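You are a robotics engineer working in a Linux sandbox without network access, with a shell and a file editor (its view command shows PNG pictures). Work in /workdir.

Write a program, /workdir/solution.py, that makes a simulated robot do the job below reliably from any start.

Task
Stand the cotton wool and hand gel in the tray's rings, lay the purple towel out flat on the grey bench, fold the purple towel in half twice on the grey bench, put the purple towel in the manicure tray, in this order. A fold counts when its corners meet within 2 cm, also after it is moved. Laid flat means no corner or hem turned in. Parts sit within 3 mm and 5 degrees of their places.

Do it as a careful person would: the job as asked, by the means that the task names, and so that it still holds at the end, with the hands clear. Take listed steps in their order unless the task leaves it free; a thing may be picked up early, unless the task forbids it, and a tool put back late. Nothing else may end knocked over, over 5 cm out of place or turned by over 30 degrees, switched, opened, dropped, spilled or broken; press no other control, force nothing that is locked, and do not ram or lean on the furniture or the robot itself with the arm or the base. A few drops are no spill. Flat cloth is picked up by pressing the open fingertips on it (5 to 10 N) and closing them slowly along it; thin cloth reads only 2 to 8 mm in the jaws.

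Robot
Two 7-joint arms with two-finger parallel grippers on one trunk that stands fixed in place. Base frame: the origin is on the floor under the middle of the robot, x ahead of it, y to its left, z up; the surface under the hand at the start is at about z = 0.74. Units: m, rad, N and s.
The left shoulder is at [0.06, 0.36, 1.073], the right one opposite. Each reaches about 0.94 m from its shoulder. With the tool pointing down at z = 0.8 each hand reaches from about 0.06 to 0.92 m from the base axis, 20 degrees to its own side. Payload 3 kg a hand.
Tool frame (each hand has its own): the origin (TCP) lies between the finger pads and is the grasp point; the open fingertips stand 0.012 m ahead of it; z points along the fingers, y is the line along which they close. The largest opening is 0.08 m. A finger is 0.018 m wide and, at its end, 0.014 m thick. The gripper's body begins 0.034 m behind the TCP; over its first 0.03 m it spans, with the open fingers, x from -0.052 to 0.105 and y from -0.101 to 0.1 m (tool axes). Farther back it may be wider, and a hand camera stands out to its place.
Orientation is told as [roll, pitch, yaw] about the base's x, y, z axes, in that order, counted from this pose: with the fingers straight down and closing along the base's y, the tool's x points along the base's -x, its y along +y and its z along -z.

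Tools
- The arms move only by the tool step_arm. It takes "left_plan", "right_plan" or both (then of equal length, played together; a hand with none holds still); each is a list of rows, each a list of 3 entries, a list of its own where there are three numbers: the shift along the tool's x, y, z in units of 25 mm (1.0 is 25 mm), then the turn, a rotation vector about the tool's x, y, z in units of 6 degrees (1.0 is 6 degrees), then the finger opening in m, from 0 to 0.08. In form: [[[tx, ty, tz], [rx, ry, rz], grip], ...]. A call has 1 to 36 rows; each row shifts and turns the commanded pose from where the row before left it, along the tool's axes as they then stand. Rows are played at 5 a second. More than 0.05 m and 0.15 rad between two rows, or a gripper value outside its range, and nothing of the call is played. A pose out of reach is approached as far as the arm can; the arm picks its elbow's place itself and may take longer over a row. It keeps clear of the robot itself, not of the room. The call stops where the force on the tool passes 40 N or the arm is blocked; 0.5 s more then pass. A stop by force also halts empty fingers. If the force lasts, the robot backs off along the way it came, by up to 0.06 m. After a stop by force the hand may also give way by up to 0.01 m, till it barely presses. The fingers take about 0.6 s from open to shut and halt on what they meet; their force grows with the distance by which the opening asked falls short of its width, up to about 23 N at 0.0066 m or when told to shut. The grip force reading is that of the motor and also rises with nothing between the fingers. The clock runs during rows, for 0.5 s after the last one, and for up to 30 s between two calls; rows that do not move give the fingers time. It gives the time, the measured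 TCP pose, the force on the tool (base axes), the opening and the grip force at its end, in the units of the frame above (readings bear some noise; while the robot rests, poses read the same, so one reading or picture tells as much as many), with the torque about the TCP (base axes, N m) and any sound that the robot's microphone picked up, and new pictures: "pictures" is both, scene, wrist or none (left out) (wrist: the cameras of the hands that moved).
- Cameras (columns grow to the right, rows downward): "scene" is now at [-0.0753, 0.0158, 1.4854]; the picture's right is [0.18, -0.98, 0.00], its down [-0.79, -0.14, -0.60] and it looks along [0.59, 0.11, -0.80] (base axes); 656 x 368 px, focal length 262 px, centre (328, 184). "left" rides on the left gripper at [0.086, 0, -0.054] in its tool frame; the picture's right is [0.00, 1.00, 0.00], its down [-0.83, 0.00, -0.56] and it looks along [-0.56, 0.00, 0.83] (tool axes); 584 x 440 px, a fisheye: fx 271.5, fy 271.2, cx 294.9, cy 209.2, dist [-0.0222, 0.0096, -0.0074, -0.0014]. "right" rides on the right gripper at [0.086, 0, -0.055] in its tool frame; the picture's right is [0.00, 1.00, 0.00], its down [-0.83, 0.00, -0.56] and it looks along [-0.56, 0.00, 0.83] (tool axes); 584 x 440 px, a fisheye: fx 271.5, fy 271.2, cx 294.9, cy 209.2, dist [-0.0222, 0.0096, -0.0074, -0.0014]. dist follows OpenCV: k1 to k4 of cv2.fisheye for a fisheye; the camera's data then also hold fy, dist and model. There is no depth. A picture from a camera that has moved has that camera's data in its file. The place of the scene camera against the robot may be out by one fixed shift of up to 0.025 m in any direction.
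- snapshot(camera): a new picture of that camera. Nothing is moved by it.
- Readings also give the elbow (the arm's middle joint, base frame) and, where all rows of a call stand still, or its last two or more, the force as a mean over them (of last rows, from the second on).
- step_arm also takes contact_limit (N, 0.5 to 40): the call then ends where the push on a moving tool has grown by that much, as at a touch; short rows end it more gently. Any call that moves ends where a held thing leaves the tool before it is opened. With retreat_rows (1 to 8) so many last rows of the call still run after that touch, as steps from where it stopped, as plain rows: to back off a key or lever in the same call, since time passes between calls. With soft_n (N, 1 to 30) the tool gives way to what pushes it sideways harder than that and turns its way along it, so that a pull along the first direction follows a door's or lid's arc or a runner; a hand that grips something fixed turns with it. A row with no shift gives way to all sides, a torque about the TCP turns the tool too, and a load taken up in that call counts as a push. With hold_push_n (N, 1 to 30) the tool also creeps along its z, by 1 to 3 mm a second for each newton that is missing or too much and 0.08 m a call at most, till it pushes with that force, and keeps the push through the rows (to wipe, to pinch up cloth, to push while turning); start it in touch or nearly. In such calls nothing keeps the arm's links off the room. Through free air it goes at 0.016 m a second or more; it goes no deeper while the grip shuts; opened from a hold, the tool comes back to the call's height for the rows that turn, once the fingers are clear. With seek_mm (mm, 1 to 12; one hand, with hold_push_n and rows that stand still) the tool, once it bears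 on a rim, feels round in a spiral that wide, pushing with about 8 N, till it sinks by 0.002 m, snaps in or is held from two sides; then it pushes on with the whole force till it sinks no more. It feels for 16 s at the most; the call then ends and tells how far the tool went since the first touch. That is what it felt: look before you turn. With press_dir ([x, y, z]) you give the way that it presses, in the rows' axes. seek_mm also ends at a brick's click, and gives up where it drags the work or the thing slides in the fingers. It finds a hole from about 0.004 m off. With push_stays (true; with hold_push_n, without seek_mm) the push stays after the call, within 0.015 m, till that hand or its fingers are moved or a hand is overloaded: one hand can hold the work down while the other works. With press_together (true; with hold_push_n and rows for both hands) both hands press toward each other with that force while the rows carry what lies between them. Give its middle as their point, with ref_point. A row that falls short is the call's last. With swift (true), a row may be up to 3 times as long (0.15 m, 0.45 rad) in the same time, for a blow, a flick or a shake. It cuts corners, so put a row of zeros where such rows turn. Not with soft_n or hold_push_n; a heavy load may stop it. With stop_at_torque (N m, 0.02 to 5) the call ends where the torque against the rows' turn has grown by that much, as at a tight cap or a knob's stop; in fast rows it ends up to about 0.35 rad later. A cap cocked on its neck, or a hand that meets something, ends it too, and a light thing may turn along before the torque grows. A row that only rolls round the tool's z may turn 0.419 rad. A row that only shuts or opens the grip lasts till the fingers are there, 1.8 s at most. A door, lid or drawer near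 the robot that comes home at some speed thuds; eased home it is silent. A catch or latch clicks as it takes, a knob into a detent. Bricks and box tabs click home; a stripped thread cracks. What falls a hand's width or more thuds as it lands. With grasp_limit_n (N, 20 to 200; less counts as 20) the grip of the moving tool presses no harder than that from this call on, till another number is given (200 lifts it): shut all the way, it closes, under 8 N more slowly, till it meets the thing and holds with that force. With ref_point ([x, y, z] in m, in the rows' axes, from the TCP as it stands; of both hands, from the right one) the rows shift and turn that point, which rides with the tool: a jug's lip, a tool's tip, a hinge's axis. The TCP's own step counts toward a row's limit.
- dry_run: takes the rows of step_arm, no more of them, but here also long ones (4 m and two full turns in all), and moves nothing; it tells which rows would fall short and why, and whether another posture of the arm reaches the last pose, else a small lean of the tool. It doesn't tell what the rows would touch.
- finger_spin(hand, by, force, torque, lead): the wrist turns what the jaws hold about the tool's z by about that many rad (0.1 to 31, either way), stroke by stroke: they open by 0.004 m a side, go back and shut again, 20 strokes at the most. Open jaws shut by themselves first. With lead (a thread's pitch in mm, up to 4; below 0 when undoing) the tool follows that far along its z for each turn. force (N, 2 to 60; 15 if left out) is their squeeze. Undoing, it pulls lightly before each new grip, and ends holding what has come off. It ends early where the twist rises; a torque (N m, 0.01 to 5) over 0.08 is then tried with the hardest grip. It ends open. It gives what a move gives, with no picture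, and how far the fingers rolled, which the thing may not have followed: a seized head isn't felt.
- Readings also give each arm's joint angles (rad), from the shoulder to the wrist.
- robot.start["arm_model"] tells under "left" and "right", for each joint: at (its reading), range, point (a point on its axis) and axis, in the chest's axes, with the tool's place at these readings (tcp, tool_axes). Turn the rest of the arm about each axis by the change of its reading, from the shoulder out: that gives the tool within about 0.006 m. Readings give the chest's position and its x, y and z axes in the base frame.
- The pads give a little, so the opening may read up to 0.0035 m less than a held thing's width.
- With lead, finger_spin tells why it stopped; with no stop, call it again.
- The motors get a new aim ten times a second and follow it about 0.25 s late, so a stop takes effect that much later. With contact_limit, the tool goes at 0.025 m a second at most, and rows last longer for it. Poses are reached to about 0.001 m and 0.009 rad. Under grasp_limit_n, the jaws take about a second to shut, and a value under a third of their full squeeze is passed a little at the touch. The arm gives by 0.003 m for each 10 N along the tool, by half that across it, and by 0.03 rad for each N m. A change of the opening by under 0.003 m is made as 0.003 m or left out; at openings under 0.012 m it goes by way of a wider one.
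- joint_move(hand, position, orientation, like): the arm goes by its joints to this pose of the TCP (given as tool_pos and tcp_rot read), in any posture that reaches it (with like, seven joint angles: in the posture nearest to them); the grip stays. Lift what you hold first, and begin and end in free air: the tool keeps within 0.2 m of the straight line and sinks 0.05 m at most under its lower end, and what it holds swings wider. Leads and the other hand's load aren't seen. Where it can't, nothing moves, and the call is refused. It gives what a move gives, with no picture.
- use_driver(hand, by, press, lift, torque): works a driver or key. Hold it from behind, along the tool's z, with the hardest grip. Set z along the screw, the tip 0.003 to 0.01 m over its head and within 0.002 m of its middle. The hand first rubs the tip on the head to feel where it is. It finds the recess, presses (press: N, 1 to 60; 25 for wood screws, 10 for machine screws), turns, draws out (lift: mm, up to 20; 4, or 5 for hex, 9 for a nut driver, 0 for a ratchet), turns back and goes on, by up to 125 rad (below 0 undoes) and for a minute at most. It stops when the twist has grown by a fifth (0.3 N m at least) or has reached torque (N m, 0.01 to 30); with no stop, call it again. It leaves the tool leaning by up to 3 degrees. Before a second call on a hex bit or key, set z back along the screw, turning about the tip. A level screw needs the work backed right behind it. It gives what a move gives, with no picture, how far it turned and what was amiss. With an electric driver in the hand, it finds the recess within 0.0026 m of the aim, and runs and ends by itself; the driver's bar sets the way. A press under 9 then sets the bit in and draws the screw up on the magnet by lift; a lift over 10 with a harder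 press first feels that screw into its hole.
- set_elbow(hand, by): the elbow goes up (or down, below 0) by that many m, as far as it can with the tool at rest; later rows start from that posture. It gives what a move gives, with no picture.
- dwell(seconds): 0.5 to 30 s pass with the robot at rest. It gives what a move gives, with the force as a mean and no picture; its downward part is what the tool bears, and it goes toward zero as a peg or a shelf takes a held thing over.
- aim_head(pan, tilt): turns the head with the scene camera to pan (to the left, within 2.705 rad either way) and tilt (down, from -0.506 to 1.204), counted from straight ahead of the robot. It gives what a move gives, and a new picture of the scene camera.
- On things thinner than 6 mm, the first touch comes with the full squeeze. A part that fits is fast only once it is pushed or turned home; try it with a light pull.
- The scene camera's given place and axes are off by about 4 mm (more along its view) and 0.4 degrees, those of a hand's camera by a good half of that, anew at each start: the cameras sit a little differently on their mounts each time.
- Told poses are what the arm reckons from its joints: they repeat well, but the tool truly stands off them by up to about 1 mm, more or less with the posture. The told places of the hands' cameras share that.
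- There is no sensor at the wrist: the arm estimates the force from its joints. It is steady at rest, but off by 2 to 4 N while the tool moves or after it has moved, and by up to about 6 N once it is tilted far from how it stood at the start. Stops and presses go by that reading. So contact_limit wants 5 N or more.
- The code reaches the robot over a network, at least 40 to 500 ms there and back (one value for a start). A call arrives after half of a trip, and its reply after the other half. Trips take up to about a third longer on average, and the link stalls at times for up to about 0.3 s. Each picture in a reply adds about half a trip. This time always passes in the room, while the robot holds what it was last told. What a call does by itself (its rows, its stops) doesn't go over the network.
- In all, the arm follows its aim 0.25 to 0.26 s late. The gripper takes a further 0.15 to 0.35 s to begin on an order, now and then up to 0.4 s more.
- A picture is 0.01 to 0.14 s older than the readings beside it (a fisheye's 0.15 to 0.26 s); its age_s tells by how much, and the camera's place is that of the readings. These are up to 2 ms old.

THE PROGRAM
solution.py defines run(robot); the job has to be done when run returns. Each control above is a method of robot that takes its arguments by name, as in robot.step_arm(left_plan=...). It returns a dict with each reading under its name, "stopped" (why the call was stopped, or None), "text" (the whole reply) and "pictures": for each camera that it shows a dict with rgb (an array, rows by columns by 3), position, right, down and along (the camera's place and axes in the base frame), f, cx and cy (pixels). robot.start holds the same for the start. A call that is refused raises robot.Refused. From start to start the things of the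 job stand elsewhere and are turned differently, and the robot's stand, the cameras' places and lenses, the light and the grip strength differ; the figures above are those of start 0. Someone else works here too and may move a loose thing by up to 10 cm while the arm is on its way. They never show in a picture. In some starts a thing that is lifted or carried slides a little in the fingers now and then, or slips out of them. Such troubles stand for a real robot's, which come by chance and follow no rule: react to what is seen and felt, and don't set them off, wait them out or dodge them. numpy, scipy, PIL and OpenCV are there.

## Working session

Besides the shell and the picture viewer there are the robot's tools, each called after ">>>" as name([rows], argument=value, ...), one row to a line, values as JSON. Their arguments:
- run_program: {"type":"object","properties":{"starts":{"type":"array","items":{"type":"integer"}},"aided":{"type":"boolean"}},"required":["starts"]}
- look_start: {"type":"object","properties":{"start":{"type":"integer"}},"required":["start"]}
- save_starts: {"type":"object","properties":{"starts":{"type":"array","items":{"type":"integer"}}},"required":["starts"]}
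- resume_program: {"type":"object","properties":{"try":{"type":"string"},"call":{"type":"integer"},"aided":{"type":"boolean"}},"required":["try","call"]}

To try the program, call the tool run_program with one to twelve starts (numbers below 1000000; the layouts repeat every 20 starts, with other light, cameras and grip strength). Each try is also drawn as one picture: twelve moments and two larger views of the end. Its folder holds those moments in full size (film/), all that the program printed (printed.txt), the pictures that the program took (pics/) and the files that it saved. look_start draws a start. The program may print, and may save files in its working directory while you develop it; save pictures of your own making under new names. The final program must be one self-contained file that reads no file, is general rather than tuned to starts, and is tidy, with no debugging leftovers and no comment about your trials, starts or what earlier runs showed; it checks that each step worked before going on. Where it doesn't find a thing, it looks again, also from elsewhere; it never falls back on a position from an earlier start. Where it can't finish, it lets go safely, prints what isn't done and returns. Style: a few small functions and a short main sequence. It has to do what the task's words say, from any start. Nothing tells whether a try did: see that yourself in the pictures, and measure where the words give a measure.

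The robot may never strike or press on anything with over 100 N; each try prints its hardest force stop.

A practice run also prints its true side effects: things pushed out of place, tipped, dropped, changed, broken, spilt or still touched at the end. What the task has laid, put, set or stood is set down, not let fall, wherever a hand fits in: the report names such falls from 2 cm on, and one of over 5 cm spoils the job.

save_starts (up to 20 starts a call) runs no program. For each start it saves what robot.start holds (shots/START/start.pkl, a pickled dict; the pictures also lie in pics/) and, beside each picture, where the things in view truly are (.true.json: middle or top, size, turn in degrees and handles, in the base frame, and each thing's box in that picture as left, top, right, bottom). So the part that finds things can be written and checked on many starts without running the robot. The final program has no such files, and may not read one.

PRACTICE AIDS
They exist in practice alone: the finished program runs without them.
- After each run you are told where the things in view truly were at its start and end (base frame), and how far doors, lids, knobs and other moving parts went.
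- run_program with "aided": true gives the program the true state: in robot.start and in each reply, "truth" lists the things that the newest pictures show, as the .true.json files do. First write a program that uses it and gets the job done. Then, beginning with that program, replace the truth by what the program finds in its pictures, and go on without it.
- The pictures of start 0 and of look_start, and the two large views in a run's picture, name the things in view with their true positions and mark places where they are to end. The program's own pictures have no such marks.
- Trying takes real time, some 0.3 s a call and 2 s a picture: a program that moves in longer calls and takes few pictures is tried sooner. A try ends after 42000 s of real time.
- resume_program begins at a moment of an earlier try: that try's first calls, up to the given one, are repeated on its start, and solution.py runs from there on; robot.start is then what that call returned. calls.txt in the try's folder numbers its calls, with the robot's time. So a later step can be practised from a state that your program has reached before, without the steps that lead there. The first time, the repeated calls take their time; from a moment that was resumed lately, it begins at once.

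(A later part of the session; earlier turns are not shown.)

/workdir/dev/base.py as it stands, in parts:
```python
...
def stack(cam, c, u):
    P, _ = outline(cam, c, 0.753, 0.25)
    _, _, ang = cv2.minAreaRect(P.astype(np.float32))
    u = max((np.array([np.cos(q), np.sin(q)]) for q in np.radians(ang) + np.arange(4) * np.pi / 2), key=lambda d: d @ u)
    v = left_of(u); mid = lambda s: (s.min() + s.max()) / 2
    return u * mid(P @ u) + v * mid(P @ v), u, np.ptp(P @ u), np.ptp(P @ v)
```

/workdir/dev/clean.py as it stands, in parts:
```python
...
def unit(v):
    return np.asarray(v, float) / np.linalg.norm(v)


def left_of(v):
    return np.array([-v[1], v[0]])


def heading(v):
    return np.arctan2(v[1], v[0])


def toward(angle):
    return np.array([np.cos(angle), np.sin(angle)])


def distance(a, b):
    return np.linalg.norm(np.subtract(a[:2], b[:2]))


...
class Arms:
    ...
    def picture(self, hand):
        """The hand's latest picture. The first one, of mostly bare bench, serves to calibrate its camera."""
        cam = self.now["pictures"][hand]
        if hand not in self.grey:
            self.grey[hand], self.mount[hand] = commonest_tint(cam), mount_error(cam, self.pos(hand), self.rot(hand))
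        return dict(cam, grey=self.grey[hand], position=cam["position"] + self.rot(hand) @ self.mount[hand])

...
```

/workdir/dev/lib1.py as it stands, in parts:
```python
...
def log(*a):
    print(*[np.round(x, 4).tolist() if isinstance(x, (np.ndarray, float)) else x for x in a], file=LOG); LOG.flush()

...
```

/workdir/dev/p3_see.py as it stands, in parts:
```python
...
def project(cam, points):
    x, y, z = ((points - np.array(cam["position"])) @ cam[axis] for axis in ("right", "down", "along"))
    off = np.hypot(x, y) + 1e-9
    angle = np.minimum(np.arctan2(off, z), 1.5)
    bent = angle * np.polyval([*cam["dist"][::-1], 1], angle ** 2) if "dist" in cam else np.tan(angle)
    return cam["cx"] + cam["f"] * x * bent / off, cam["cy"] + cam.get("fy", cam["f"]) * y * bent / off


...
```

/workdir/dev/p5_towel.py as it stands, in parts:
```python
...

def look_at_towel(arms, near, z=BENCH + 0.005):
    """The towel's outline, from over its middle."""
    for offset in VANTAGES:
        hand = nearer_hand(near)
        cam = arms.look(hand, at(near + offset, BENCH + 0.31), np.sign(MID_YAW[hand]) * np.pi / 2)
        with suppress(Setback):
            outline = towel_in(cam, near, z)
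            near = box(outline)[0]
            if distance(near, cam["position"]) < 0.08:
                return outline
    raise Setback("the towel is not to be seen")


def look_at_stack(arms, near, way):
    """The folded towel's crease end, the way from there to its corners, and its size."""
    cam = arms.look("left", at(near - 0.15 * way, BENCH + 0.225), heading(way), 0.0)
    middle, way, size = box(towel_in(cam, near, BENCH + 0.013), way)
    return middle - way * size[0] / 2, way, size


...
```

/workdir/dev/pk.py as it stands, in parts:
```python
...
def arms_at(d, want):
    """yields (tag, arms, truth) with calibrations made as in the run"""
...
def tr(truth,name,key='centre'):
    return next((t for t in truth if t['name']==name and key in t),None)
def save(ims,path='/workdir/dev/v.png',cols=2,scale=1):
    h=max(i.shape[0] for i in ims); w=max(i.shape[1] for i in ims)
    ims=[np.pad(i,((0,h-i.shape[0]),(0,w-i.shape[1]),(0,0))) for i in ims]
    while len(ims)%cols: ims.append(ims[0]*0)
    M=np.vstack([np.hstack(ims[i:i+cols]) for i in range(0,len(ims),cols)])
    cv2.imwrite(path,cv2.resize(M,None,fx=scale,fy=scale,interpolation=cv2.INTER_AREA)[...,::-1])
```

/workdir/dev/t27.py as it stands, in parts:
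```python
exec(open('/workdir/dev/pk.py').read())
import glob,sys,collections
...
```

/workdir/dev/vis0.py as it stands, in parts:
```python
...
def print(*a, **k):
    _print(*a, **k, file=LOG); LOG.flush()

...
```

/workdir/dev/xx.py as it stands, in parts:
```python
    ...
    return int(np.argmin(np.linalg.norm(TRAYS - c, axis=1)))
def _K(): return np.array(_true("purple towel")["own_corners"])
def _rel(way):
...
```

```bash
cd /workdir && cat > dev/t29.py <<'E'
exec(open('/workdir/dev/pk.py').read())
import sys
ims=[]
for d in sys.argv[1:]:
  S=[(tag,A.picture('left'),T) for tag,A,T in arms_at(d,lambda t:t.split()[1]=='look_at_stack')][-2:]
  for tag,cam,T in S:
    t=tr(T,'purple towel'); c=np.array(t['centre']); K=np.array(t['own_corners']); w=unit(K[:,:2].mean(0)-c[:2]); w=toward(heading(w)-0.5)
    g=np.stack(np.mgrid[0.1:-0.1:-0.0006,-0.17:0.16:0.0006],-1)[...,::-1]@[w,left_of(w)]+c[:2]
    u,v=np.float32(project(cam,np.insert(g,2,0.765,-1))); im=cv2.remap(cam['rgb'],u,v,cv2.INTER_CUBIC)
    m=np.median(im[140:200,200:350,2]); im=np.uint8(np.clip(im*(150/m),0,255))
    cv2.putText(im,d[-3:]+' '+tag.split()[0],(2,14),0,.5,(255,0,0)); ims.append(im)
save(ims,cols=2,scale=1)
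E
python3 dev/t29.py 028_start203 028_start215 028_start207 028_start208
```

```text
(no output)
```

View /workdir/dev/v.png

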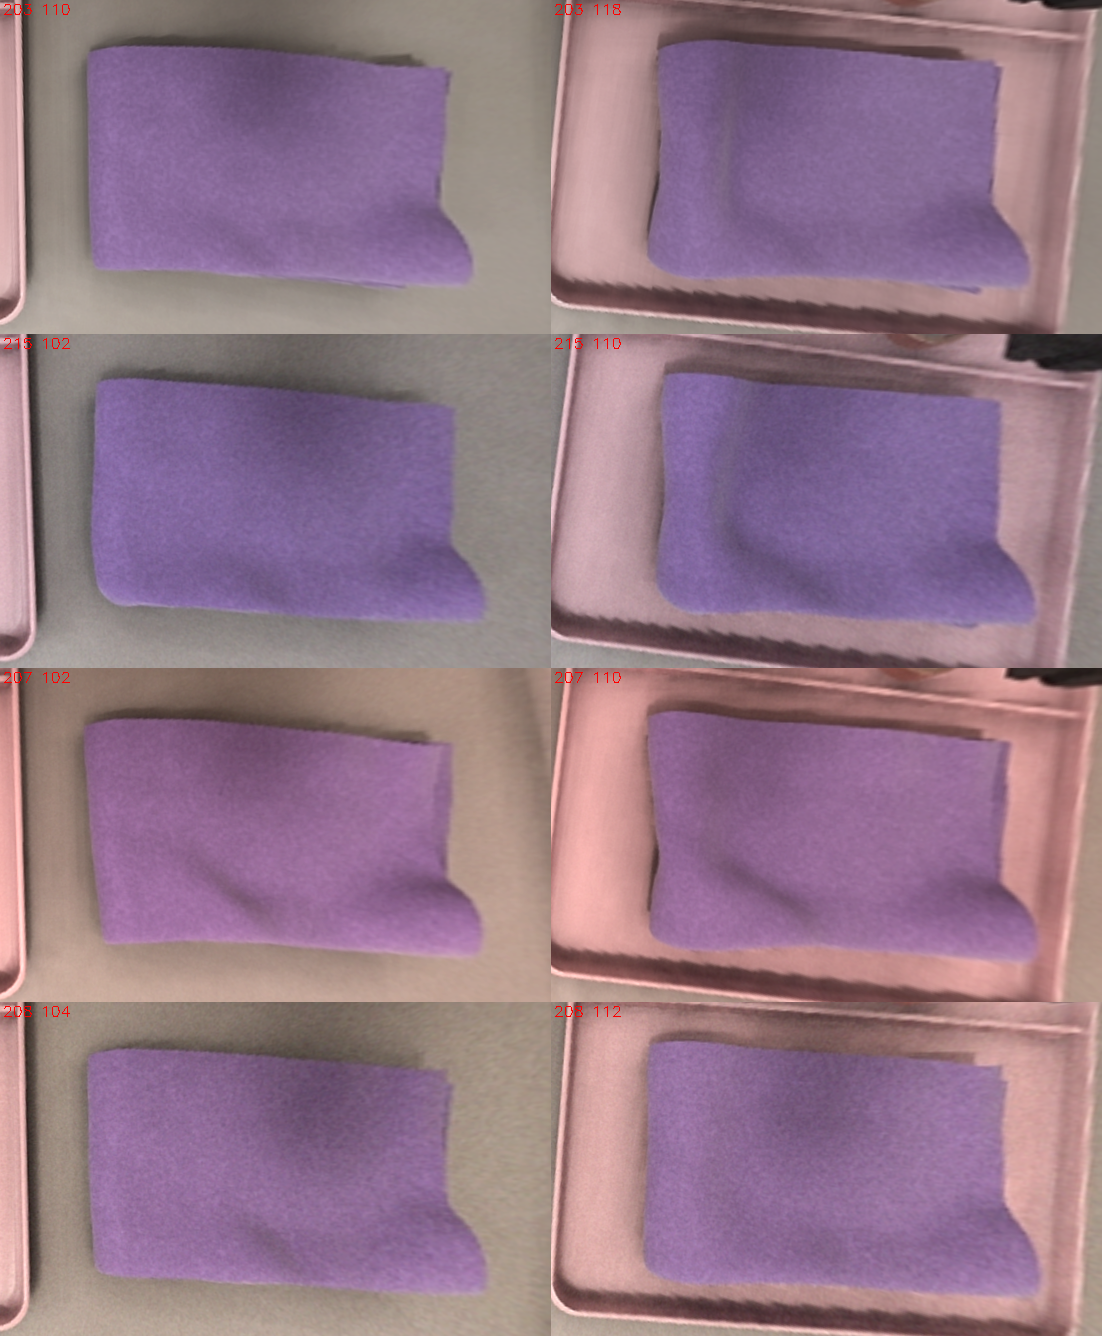

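```bash
cd /workdir && grep -H "TRIAL" runs/026_*/log.txt | sed 's/runs.026_start//; s/.log.txt:TRIAL//' | cut -c1-130; python3 dev/L.py 027 towel 193 197 206 | sed -E 's/.*F2/F2/' | cut -c1-500; cat dev/t22.py
```

```text
180 s60 m32 z761 o15.7 f14 a 3 5 -8 c -10 -8 -5 M 13 > a 3 4 -9 c -9 -7 -4 M 13
180 s70 m30 z761 o16.8 f14 a 2 4 -9 c -9 -7 -3 M 13 > a 2 4 -9 c -9 -7 -2 M 13
180 s60 m32 z758 o17.8 f28 a 2 4 -9 c -9 -7 -2 M 13 > a 0 2 -11 c -9 -7 0 M 14
180 s70 m30 z758 o17.5 f30 a 1 2 -11 c -9 -7 -1 M 14 > a 2 3 -9 c -10 -8 -3 M 13
181 s70 m30 z761 o15.0 f16 a 4 11 -5 c 1 2 1 M 16 > a 4 10 -7 c 1 -2 -4 M 17
181 failed stopped in row 3 (right hand): the held thing left the tool; the commanded pose 
181 s70 m30 z758 o15.3 f23 a 4 9 -8 c 1 -2 -4 M 17 > a 4 9 -8 c 1 -2 -5 M 17
181 s80 m25 z760 o17.3 f15 a 4 9 -8 c 1 -2 -5 M 17 > a 4 8 -8 c 1 -2 -5 M 16
182 s60 m32 z758 o19.7 f23 a 4 6 -9 c -4 -3 6 M 17 > a 3 5 -9 c -3 -3 5 M 16
182 failed stopped in row 2 (right hand): the held thing left the tool; the commanded pose 
182 s80 m25 z760 o18.7 f17 a 4 6 -9 c -4 -4 5 M 17 > a 4 6 -9 c -3 -3 4 M 16
182 s80 m-16 z761 o14.6 f12 a 4 6 -9 c -3 -3 4 M 16 > a 3 5 -9 c -3 -3 5 M 16
183 s70 m30 z758 o20.8 f25 a 6 11 4 c -7 -1 -1 M 11 > a 5 11 5 c -7 -1 -1 M 11
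183 s80 m25 z760 o21.1 f18 a 5 11 5 c -7 -1 -1 M 11 > a 5 11 3 c -7 -1 0 M 11
183 s80 m-16 z761 o13.3 f10 a 5 11 3 c -7 -1 0 M 11 > a 5 10 1 c -6 0 1 M 10
183 s60 m32 z761 o16.4 f17 a 4 10 1 c -6 -1 1 M 10 > a 3 4 -6 c -6 0 1 M 11
184 s80 m25 z760 o20.7 f17 a -3 3 -16 c 2 -4 6 M 21 > a -2 6 -9 c 3 -3 6 M 17
184 s80 m-16 z761 o17.4 f11 a -2 6 -8 c 3 -4 7 M 17 > a -3 5 -8 c 3 -4 6 M 16
184 s60 m32 z761 o21.3 f17 a -3 5 -8 c 3 -4 6 M 16 > a -3 5 -11 c 2 -4 6 M 18
184 s70 m30 z761 o23.8 f18 a -3 4 -11 c 3 -4 6 M 18 > a -3 4 -11 c 2 -5 4 M 18
185 s80 m-16 z761 o12.7 f12 a 13 21 13 c -13 -9 -13 M 22 > a 13 21 13 c -13 -9 -12 M 22
185 s60 m32 z761 o15.6 f14 a 13 21 13 c -13 -9 -12 M 22 > a 12 21 13 c -13 -10 -12 M 23
185 s70 m30 z761 o16.1 f16 a 12 21 13 c -13 -9 -11 M 23 > a 11 20 13 c -13 -8 -9 M 21
185 s60 m32 z758 o19.4 f30 a 12 21 14 c -12 -8 -9 M 21 > a 12 21 13 c -12 -9 -9 M 22
186 s60 m32 z761 o19.8 f20 a 5 20 4 c -1 -4 -5 M 20 > a 5 20 4 c 0 -3 -4 M 20
186 s80 m-16 z761 o16.6 f13 a 5 20 4 c 0 -3 -4 M 20 > a 4 19 3 c 0 -3 -4 M 19
186 s80 m25 z760 o20.0 f24 a 4 19 3 c 0 -4 -4 M 19 > a 4 19 8 c 0 -5 -2 M 19
186 s70 m30 z758 o20.0 f33 a 4 19 8 c 0 -4 -2 M 19 > a 3 20 7 c 0 -4 -2 M 20
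187 s70 m30 z761 o17.5 f17 a 3 10 -5 c -4 -2 0 M 15 > a 2 8 -5 c -4 -3 -1 M 13
187 s60 m32 z761 o15.3 f13 a 2 8 -5 c -4 -3 -1 M 13 > a 3 7 -6 c -4 -3 -1 M 13
187 s80 m-16 z761 o15.1 f12 a 3 7 -6 c -4 -3 -1 M 13 > a 2 6 -7 c -4 -3 1 M 13
187 s80 m25 z760 o18.1 f20 a 2 6 -7 c -4 -3 1 M 13 > a 2 6 -6 c -4 -3 1 M 12
188 s60 m32 z758 o17.3 f24 a 5 9 -5 c -3 0 0 M 14 > a 5 8 -6 c -2 0 0 M 14
188 s70 m30 z761 o16.6 f15 a 5 8 -6 c -2 0 0 M 14 > a 5 7 -5 c -2 -1 1 M 12
188 s60 m32 z761 o15.3 f13 a 5 7 -5 c -2 -1 1 M 12 > a 4 6 -8 c -3 -2 0 M 14
188 s80 m-16 z761 o14.8 f14 a 4 6 -8 c -3 -2 -1 M 14 > a 4 6 -7 c -3 -2 1 M 13
189 s70 m30 z758 o16.7 f24 a 6 13 -2 c 1 -5 -5 M 15 > a 6 13 -2 c 2 -5 -5 M 15
189 s60 m32 z758 o16.7 f24 a 6 13 -2 c 2 -5 -5 M 15 > a 5 11 -4 c 1 -5 -4 M 15
189 s70 m30 z761 o18.3 f17 a 5 11 -4 c 1 -5 -4 M 15 > a 4 9 -5 c 1 -6 -3 M 14
189 s60 m32 z761 o17.4 f17 a 4 9 -5 c 1 -6 -3 M 14 > a 3 8 -7 c 0 -7 -2 M 15
190 s80 m25 z760 o18.4 f16 a 11 10 -3 c -13 -5 -10 M 17 > a 10 9 -3 c -12 -5 -10 M 15
190 failed stopped in row 2 (right hand): the force on the tool passed its limit at 42 N (t
190 s60 m32 z758 o20.8 f34 a 9 8 -4 c -12 -5 -10 M 15 > a 8 5 -7 c -13 -6 -9 M 15
190 failed stopped in row 2 (right hand): the held thing left the tool; the commanded pose 
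191 s70 m30 z758 o12.6 f21 a 5 11 -4 c -2 -1 1 M 15 > a -19 -16 -28 c 2 1 -1 M 28
191 s60 m32 z758 o16.0 f22 a -19 -16 -28 c 2 1 0 M 28 > a -28 -23 -36 c 5 3 3 M 36
191 s70 m30 z761 o18.4 f13 a -28 -23 -36 c 4 3 3 M 36 > a -32 -27 -41 c 6 3 5 M 41
191 s60 m32 z761 o23.1 f24 a -32 -27 -41 c 6 4 5 M 41 > a -34 -32 -47 c 9 7 12 M 48
F2 top 48 z 12 22 3 7 MAX 15 -7 -14, -14 -2, -2 -10 | 71 as T size 234 146 deg -2 | 73 stk 561 -126 deg -0 size 264 147 | 77 SLIDE top 47 z 12 22 3 7 MAX 15 -8 -13, -14 0, -3 -9 | 78 stk 637 102 deg -5 size 263 146 | 81 o 145 | 84 DRAW top 51 z 18 24 7 13 MAX 10 -4 -8, 3 -5, -1 -10 | 86 stk 331 108 deg 2 size 258 154 | END 224s cot(497 246 778) han(377 249 788) man(433 148 750) top 51 z 18 24 7 13 MAX 10 -4 -8, 3 -5, -1 -10
F2 top 43 z 19 25 3 13 MAX 13 -13 3, -13 4, -5 0 | 99 as T size 228 142 deg 1 | 101 stk 536 -88 deg 1 size 252 143 | 105 SLIDE top 41 z 19 24 3 13 MAX 15 -14 6, -13 6, -5 1 | 106 stk 678 246 deg -4 size 252 145 | 109 o 129 | 112 DRAW top 43 z 23 28 7 17 MAX 12 -11 6, -7 3, -3 1 | 114 stk 365 243 deg 2 size 250 152 | END 318s cot(416 102 778) han(536 101 788) man(476 200 750) top 43 z 23 28 7 17 MAX 12 -11 6, -7 3, -3 1
F2 top 45 z 13 24 3 9 MAX 16 -15 -2, -15 -7, -11 -7 | 67 as T size 234 147 deg 6 | 69 stk 531 -148 deg 8 size 256 146 | 73 SLIDE top 44 z 13 23 3 9 MAX 16 -15 2, -16 -4, -12 -5 | 74 stk 759 127 deg -4 size 260 147 | 77 o 150 | 80 DRAW top 47 z 15 25 7 13 MAX 17 -13 3, -3 -2, -16 -6 | 82 stk 450 116 deg 0 size 249 151 | END 220s cot(614 264 778) han(495 262 788) man(557 162 750) top 47 z 15 25 7 13 MAX 17 -13 3, -3 -2, -16 -6
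import sys
exec(open('/workdir/dev/pk.py').read())
ims=[]
for a in sys.argv[1:]:
    d,ks=a.split(':'); ks=[int(k) for k in ks.split(',')]; i=0
    for tag,pics,truth,rd in shots(d):
        if tag.split()[1]=='?' and 'left' in pics:
            if i in ks:
                im=cv2.resize(pics['left']['rgb'][420:270:-1,480:130:-1],None,fx=1.3,fy=1.3,interpolation=cv2.INTER_CUBIC); im=np.uint8(255*(im/255.)**0.7); cv2.putText(im,d[-3:]+' %d o%.1f'%(i,rd['right_opening']*1000),(5,20),0,0.6,(255,0,0),2); ims.append(im)
            i+=1
save(ims,cols=3)
```

```bash
cd /workdir && cat > dev/t30.py <<'E'
# shifts of the corners in the draw, in the stack's own frame
import sys,glob,re,numpy as np
for run in sys.argv[1:]:
  for d in sorted(glob.glob(f'/workdir/runs/{run}_*')):
    L=[l.strip() for l in open(d+'/log.txt')]; K=deg=o=size=None
    def corners(l): return np.array([[0,0]]+[list(map(int,x.split())) for x in l.split('rel ')[1].split(',')])
    def fr(K,deg):
        a=np.radians(deg); r=(K[[2,3,1]]-K[0])@np.array([[np.cos(a),-np.sin(a)],[np.sin(a),np.cos(a)]]); return r
    for i,l in enumerate(L):
        if ('slide_stack' in l or 'fold_across' in l) and 'rel' in l: K=corners(l)
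        if 'look_at_stack' in l and 'deg' in l: deg=int(re.search(r'deg (-?\d+)',l).group(1)); size=l.split('size ')[1]
        m=re.search(r'(pinch|expect_cloth) o (\d+)$',l)
        if m: o=m.group(2)
        if 'draw_in' in l and 'rel' in l:
            n=next((x for x in L[i:] if 'look_at_stack' in x and 'deg' in x),None); d2=int(re.search(r'deg (-?\d+)',n).group(1))-4 if n else deg
            a,b=fr(K,deg),fr(corners(l),d2)
            print(d[-3:],'o',o,size,'before',np.round(a[:,0]).astype(int),'shift',np.round((b-a)[:,0]).astype(int),'across',np.round((b-a)[:,1]).astype(int),re.search(r'MAX \d+',l).group(),n.split('size ')[1] if n else '')
        if 'draw_in' in l and 'SETBACK' in l: print(d[-3:],'o',o,l[:80])
E
python3 dev/t30.py 023 024 025 027 028
```

```text
160 o 151 247 143 before [ -3  -1 -21] shift [48  4  3] across [-1  3 -1] MAX 62 224 150
162 o 133 88 draw_in SETBACK the towel is not in the fingers
162 o 145 240 148 before [  4   3 -17] shift [3 4 3] across [3 1 6] MAX 21 236 155
165 o 49 98 draw_in SETBACK stopped in row 3 (left hand): the held thing left the tool; t
165 o 152 244 142 before [ -2  -2 -15] shift [-1 -2  2] across [0 0 3] MAX 13 243 147
166 o 161 261 144 before [ -9  -4 -20] shift [6 3 4] across [ 1 -1  3] MAX 16 250 151
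168 o 148 246 144 before [  0   2 -20] shift [32  1  4] across [-3 -1  4] MAX 48 230 153
171 o 143 85 draw_in SETBACK the towel is not in the fingers
171 o 140 95 draw_in SETBACK the towel is not in the fingers
171 o 143 105 draw_in SETBACK the towel is not in the fingers
171 o 151 249 141 before [-10  -1 -19] shift [ 3 -1  6] across [-2 -1  5] MAX 15 244 149
173 o 128 71 draw_in SETBACK the towel is not in the fingers
173 o 156 239 147 before [  2   7 -11] shift [10  6 -1] across [-2 -2  3] MAX 24 234 154
177 o 124 83 draw_in SETBACK the towel is not in the fingers
177 o 140 93 draw_in SETBACK the towel is not in the fingers
177 o 140 107 draw_in SETBACK stopped in row 4 (left hand): the held thing left the tool; 
177 o 143 117 draw_in SETBACK the towel is not in the fingers
177 o 143 127 draw_in SETBACK the towel is not in the fingers
177 o 159 240 141 before [ -3  -4 -27] shift [ 0  1 -2] across [0 0 5] MAX 30 
179 o 146 252 146 before [ -6   1 -13] shift [44  4  2] across [-9 -7  4] MAX 48 223 153
161 o 255 209 153 before [ -8  -5 -12] shift [ 1  1 -1] across [ 0 -2  1] MAX 13 196 162
163 o 186 246 149 before [ -6  -5 -18] shift [4 0 1] across [4 1 3] MAX 27 174 177
167 o 313 175 157 before [ -6  -3 -28] shift [0 0 0] across [4 0 1] MAX 30 165 163
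170 o 180 246 143 before [ -9  -6 -19] shift [2 0 5] across [ 1  1 -1] MAX 15 248 150
172 o 181 248 146 before [ -7  -2 -13] shift [ 3 -2  0] across [1 2 3] MAX 13 244 148
173 o 196 225 151 before [-13  -5 -16] shift [ 9  0 -2] across [ 1 -1 -2] MAX 24 235 154
175 o 146 260 147 before [-17 -12 -13] shift [43  8 -2] across [5 2 0] MAX 41 234 151
176 o 172 237 148 before [ -5  -1 -19] shift [ 0 -1 -1] across [ 3  4 -3] MAX 20 203 159
160 o 183 246 144 before [ -9 -11 -16] shift [6 7 2] across [ 0 -1  0] MAX 15 247 146
162 o 130 77 draw_in SETBACK the towel is not in the fingers
162 o 139 87 draw_in SETBACK the towel is not in the fingers
162 o 136 97 draw_in SETBACK the towel is not in the fingers
162 o 139 107 draw_in SETBACK the towel is not in the fingers
162 o 139 117 draw_in SETBACK the towel is not in the fingers
162 o 139 127 draw_in SETBACK the towel is not in the fingers
163 o 169 250 149 before [-19 -17 -12] shift [1 0 0] across [-1 -1  3] MAX 17 212 162
164 o 144 119 draw_in SETBACK the towel is not in the fingers
164 o 164 248 143 before [-20 -16  -7] shift [28  2 -2] across [-3 -1 -4] MAX 21 218 156
166 o 140 81 draw_in SETBACK the towel is not in the fingers
166 o 133 91 draw_in SETBACK the towel is not in the fingers
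166 o 133 106 draw_in SETBACK the towel is not in the fingers
166 o 129 116 draw_in SETBACK the towel is not in the fingers
166 o 136 126 draw_in SETBACK the towel is not in the fingers
166 o 136 141 draw_in SETBACK the towel is not in the fingers
168 o 140 81 draw_in SETBACK the towel is not in the fingers
168 o 140 91 draw_in SETBACK the towel is not in the fingers
168 o 137 101 draw_in SETBACK the towel is not in the fingers
168 o 140 116 draw_in SETBACK the towel is not in the fingers
168 o 137 126 draw_in SETBACK the towel is not in the fingers
168 o 137 141 draw_in SETBACK the towel is not in the fingers
169 o 154 258 146 before [-16 -10 -17] shift [12  7  2] across [-2  1  2] MAX 14 248 153
171 o 138 70 draw_in SETBACK the towel is not in the fingers
171 o 149 80 draw_in SETBACK the towel is not in the fingers
171 o 162 242 144 before [ -8  -7 -15] shift [2 0 0] across [ 0 -1  3] MAX 17 231 161
174 o 147 70 draw_in SETBACK the towel is not in the fingers
174 o 140 80 draw_in SETBACK the towel is not in the fingers
174 o 131 95 draw_in SETBACK the towel is not in the fingers
174 o 131 105 draw_in SETBACK the towel is not in the fingers
174 o 131 115 draw_in SETBACK the towel is not in the fingers
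174 o 129 130 draw_in SETBACK the towel is not in the fingers
177 o 84 103 draw_in SETBACK stopped in row 3 (left hand): the held thing left the tool; 
177 o 165 247 144 before [-19 -16 -17] shift [ 1 -1  3] across [-1 -1  1] MAX 18 232 153
179 o 151 247 144 before [ -6  -9 -12] shift [22  6  0] across [2 0 3] MAX 28 233 157
193 o 145 263 146 before [-14  -2  -7] shift [17  2  3] across [-4 -1  6] MAX 10 258 154
197 o 129 252 145 before [-13  -5 -14] shift [6 2 3] across [-2  0  1] MAX 12 250 152
206 o 150 260 147 before [-16 -12 -15] shift [13 -4  2] across [ 3 -1  1] MAX 17 249 151
203 o 122 251 145 before [-10  -6 -13] shift [23  3  2] across [-1  0  2] MAX 25 242 152
204 o 133 248 148 before [-16 -18 -13] shift [-2 -1  3] across [-1 -1  1] MAX 19 253 153
205 o 128 228 140 before [25 26 15] shift [16  0 -3] across [ 3  1 -1] MAX 41 220 146
207 o 148 256 143 before [-15  -7 -17] shift [10  3  2] across [0 1 2] MAX 15 251 152
208 o 144 259 145 before [ -7   0 -13] shift [ 4 -1  2] across [-2  0  2] MAX 13 254 154
209 o 138 247 150 before [ 0  8 -1] shift [18  5  1] across [-5  1  3] MAX 20 252 150
210 o 129 256 143 before [-11  -6 -15] shift [8 4 5] across [-3 -2  0] MAX 11 259 150
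211 o 126 258 143 before [-12  -1 -13] shift [21 -1  1] across [-7 -1  0] MAX 21 243 151
212 o 112 255 156 before [-3  4 -7] shift [23  0 -3] across [-5  0  2] MAX 31 251 159
213 o 113 257 144 before [-13  -1  -8] shift [30  0 -1] across [-7  1  0] MAX 25 242 152
214 o 126 255 146 before [-6  1 -9] shift [18  4  0] across [-5 -1  1] MAX 22 247 152
215 o 116 254 143 before [-10  -3  -2] shift [25  2  0] across [-3  1  1] MAX 17 243 152
```

```bash
cd /workdir && python3 dev/t22.py 026_start182:4,2 026_start183:4,2 026_start185:0,2 026_start186:2,4 026_start187:4,6 026_start184:2,0
```

```text
(no output)
```

View /workdir/dev/v.png

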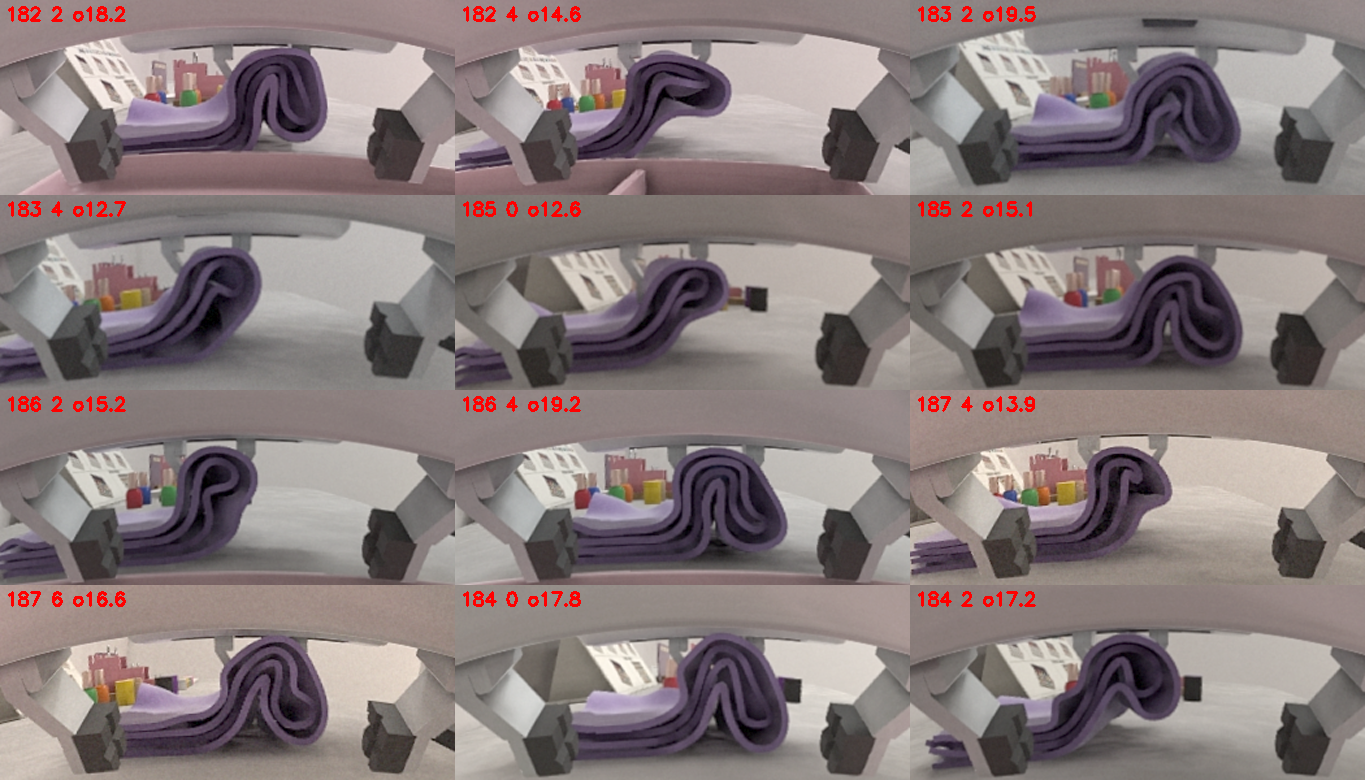

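```bash
cd /workdir && cat > dev/t31.py <<'E'
# fold results in the towel's own frame
import sys,glob,re,numpy as np
def corners(l): return np.array([[0,0]]+[list(map(int,x.split())) for x in l.split('rel ')[1].split(',')])
def rot(v,deg): a=np.radians(deg); return v@np.array([[np.cos(a),-np.sin(a)],[np.sin(a),np.cos(a)]])
for run in sys.argv[1:]:
  A=[]
  for d in sorted(glob.glob(f'/workdir/runs/{run}_*')):
    L=[l.strip() for l in open(d+'/log.txt')]; f1=None; flat=''
    for i,l in enumerate(L):
        if 'lay_flat open' in l: flat=' '.join(l.split()[3:7])
        if 'lies_as True' in l: deg=int(re.search(r'deg (-?\d+)',l).group(1))
        if 'pinch o' in l: o=l.split(' o ')[1]
        if 'fold_lengthwise open' in l: K=rot(corners(l),deg); f1=np.r_[K[1],K[3]-K[2]]; top=l.split()[6]; of=o; d1=deg
        if 'fold_across open' in l and f1 is not None:
            K=rot(corners(l),deg); r=np.r_[f1,K[1],K[2],K[3]]; A.append(r)
            print(d[-3:],flat,'deg',d1,'o',of,'top',top,'near %d %d far %d %d | c1 %d %d c2 %d %d c3 %d %d'%tuple(np.round(r)),re.search(r'MAX \d+',l).group())
  print(run,'median',np.round(np.median(A,0)),'sd',np.round(1.48*np.median(np.abs(A-np.median(A,0)),0)))
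E
python3 dev/t31.py 026 027 028; python3 dev/L.py 028 things 205 213 | sed 's/.*78 take/78 take/; s/.*42 lying/42 lying/' | cut -c1-1000
```

```text
180 open 0.99 top 16 deg 0 o 53 53 top 22 near -10 -1 far 4 -15 | c1 -14 3 c2 -6 8 c3 -2 -2 MAX 14
181 open 1.00 top 7 deg 0 o 82 41 top 23 near -9 -4 far 4 -3 | c1 -16 0 c2 -12 -1 c3 -8 0 MAX 16
182 open 1.00 top 13 deg -6 o 46 46 top 22 near -8 3 far 4 -9 | c1 -16 7 c2 -6 2 c3 -3 -1 MAX 17
183 open 1.00 top 12 deg -5 o 47 47 top 25 near -10 -6 far 6 -13 | c1 -7 1 c2 -11 1 c3 -5 -5 MAX 11
184 open 1.00 top 16 deg 3 o 68 64 top 22 near -5 7 far -3 -2 | c1 -19 9 c2 -3 3 c3 -7 5 MAX 20
185 open 0.99 top 12 deg -4 o 43 56 top 25 near -14 -7 far 12 -17 | c1 -8 -3 c2 -21 8 c3 -8 -3 MAX 22
186 open 1.00 top 12 deg 0 o 42 44 top 24 near -7 -4 far 4 -5 | c1 -15 -1 c2 -20 3 c3 -14 3 MAX 20
187 open 0.99 top 18 deg 1 o 59 42 top 23 near -5 -3 far 2 -8 | c1 -14 1 c2 -10 2 c3 -7 -2 MAX 14
188 open 1.00 top 13 deg -3 o 54 50 top 24 near -8 -2 far 4 -7 | c1 -13 -1 c2 -9 0 c3 -3 -3 MAX 13
189 open 1.00 top 9 deg -4 o 43 59 top 23 near -10 -3 far 6 -3 | c1 -14 0 c2 -12 5 c3 -6 7 MAX 14
190 open 0.99 top 13 deg -3 o 56 44 top 25 near -14 -7 far 11 -16 | c1 -14 -3 c2 -11 6 c3 0 -7 MAX 17
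191 open 1.00 top 13 deg 0 o 58 58 top 23 near -5 -5 far 5 -8 | c1 -14 2 c2 -10 1 c3 -5 -1 MAX 14
026 median [ -9.  -3.   4.  -8. -14.   0. -11.   3.  -6.  -2.] sd [2. 3. 2. 7. 2. 2. 2. 3. 3. 3.]
193 open 1.00 top 10 deg -6 o 46 48 top 25 near -12 -7 far 12 -10 | c1 -6 -14 c2 -14 -3 c3 -1 -10 MAX 15
197 open 0.99 top 16 deg 0 o 28 67 top 24 near -10 -2 far 8 -9 | c1 -13 3 c2 -13 4 c3 -5 0 MAX 13
206 open 1.00 top 15 deg 4 o 48 71 top 25 near -7 -6 far 5 -6 | c1 -15 -1 c2 -16 -6 c3 -12 -6 MAX 16
027 median [-10.  -6.   8.  -9. -13.  -1. -14.  -3.  -5.  -6.] sd [3. 1. 5. 1. 3. 6. 1. 4. 5. 6.]
203 open 1.00 top 14 deg -1 o 45 61 top 24 near -8 -4 far 3 -6 | c1 -13 -1 c2 -10 -6 c3 -6 -6 MAX 13
204 open 1.00 top 11 deg -3 o 55 55 top 22 near -7 0 far -3 -8 | c1 -11 1 c2 -15 3 c3 -18 2 MAX 18
205 open 0.96 top 24 deg 1 o 75 46 top 31 near -55 -10 far 1 -8 | c1 16 -11 c2 28 1 c3 29 -3 MAX 29
207 open 1.00 top 8 deg -1 o 46 71 top 24 near -8 -6 far 8 -4 | c1 -15 -7 c2 -15 0 c3 -6 1 MAX 16
208 open 1.00 top 12 deg -4 o 56 56 top 22 near -11 1 far 8 -11 | c1 -10 3 c2 -8 8 c3 0 0 MAX 11
209 open 0.98 top 24 deg -4 o 57 70 top 25 near -19 -6 far 11 -19 | c1 1 -1 c2 -1 4 c3 10 -11 MAX 18
210 open 0.99 top 11 deg 1 o 56 63 top 26 near -9 -10 far 5 -14 | c1 -15 -6 c2 -11 0 c3 -6 -10 MAX 16
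211 open 1.00 top 11 deg -5 o 83 48 top 26 near -11 -10 far 12 -11 | c1 -12 -4 c2 -13 5 c3 -1 -2 MAX 14
212 open 0.99 top 14 deg -5 o 59 43 top 23 near -15 9 far 10 -23 | c1 -4 14 c2 -4 18 c3 4 -1 MAX 20
213 open 1.00 top 10 deg -4 o 42 43 top 25 near -14 -6 far 14 -15 | c1 -8 1 c2 -13 5 c3 -1 -6 MAX 16
214 open 0.99 top 15 deg 1 o 52 44 top 26 near -13 -5 far 8 -11 | c1 -6 -3 c2 -5 -2 c3 2 -10 MAX 10
215 open 1.00 top 11 deg -3 o 52 48 top 25 near -18 -5 far 8 -11 | c1 0 -4 c2 -10 -3 c3 -3 -9 MAX 10
028 median [-12.  -5.   8. -11.  -9.  -2. -10.   2.  -1.  -4.] sd [5. 4. 5. 4. 7. 4. 6. 5. 7. 7.]
78 take o 31.3 yaw -40 | STOP 79 carry the held thing left the tool | 80 let_go cot(559 204 778) han(489 457 756 t91) man(454 253 750) | 83 lying_in deg 14 err 0 0 | touch | 85 set_upright SB the fingers don't get round gel | 87 let_go cot(559 204 778) han(489 457 756 t91) man(454 252 750) | 90 lying_in deg 16 err -1 1 | touch | 92 set_upright SB the fingers don't get round gel | 94 let_go cot(559 204 778) han(489 457 756 t91) man(454 252 750) | 97 lying_in deg 16 err -1 1 | touch | 99 set_upright SB the fingers don't get round gel | 101 let_go cot(559 204 778) han(489 457 756 t91) man(454 252 750) | 104 lying_in deg 15 err -2 1 | touch | 106 set_upright SB the fingers don't get round gel | 108 let_go cot(559 204 778) han(489 457 756 t91) man(454 252 750) | 111 lying_in deg 15 err -2 1 | touch | 113 set_upright SB the fingers don't get round gel | 115 let_go cot(559 204 778) han(489 457 756 t91) man(455 252 750) | 118 lying_in deg 15 err -2 1 | touch | 120 set_upright SB the fingers do
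42 lying_in deg 179 err -2 0 | touch | 49 set_upright cot(596 268 770 t90) han(731 380 756 t91) man(568 314 750) | 52 lying_in deg 108 err 1 2 | touch | 54 set_upright SB the fingers don't get round gel | 56 let_go cot(596 268 770 t90) han(731 380 756 t91) man(568 314 750) | 59 lying_in deg 109 err 0 1 | touch | 61 set_upright SB the fingers don't get round gel | 63 let_go cot(596 268 770 t90) han(731 380 756 t91) man(568 314 750) | 66 lying_in deg 109 err 1 1 | touch | 68 set_upright SB the fingers don't get round gel | STOP 69 let_go the force on the tool passed its limit at 40 N (the readings | 69 let_go SB stopped in row 1 (left hand): the force on the tool passed its limit a | 69 stand_things SB stopped in row 1 (left hand): the force on the tool passed its limit a
```

```bash
cd /workdir && cat > dev/t32.py <<'E'
# top views of the towel at each look, with true corners
exec(open('/workdir/dev/pk.py').read())
import sys
ims=[]
for a in sys.argv[1:]:
  d,ks=a.split(':'); S=[]
  for tag,A,T in arms_at(d,lambda t:t.split()[1]=='look_at_towel'):
    t=tr(T,'purple towel'); c=np.array(t['centre']); h=min(A.now['pictures'],key=lambda h:distance(A.now['pictures'][h]['position'],c))
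    S.append((tag,A.picture(h),t))
  for k in map(int,ks.split(',')):
    tag,cam,t=S[k]; c=np.array(t['centre']); K=np.array(t['own_corners'])
    g=np.stack(np.mgrid[0.17:-0.17:-0.001,-0.25:0.25:0.001],-1)[...,::-1]+c[:2]
    u,v=np.float32(project(cam,np.insert(g,2,0.746,-1))); im=cv2.remap(cam['rgb'],u,v,cv2.INTER_CUBIC)
    m=np.median(im[150:190,200:300,2]); im=np.uint8(np.clip((im*(150/m)-40)*1.5,0,255))
    for i,p in enumerate(K): cv2.circle(im,(int((p[0]-c[0]+.25)*1000),int((c[1]+.17-p[1])*1000)),2,[(255,0,0),(0,255,0),(255,255,0),(0,255,255)][i],-1)
    cv2.putText(im,d[-3:]+' '+tag.split()[0],(2,14),0,.5,(255,0,0)); ims.append(im)
save(ims,cols=3,scale=1)
E
python3 dev/t32.py 028_start205:-3,-2,-1 028_start209:-3,-2,-1 028_start212:-3,-2,-1 028_start207:-3,-2,-1
```

```text
(no output)
```

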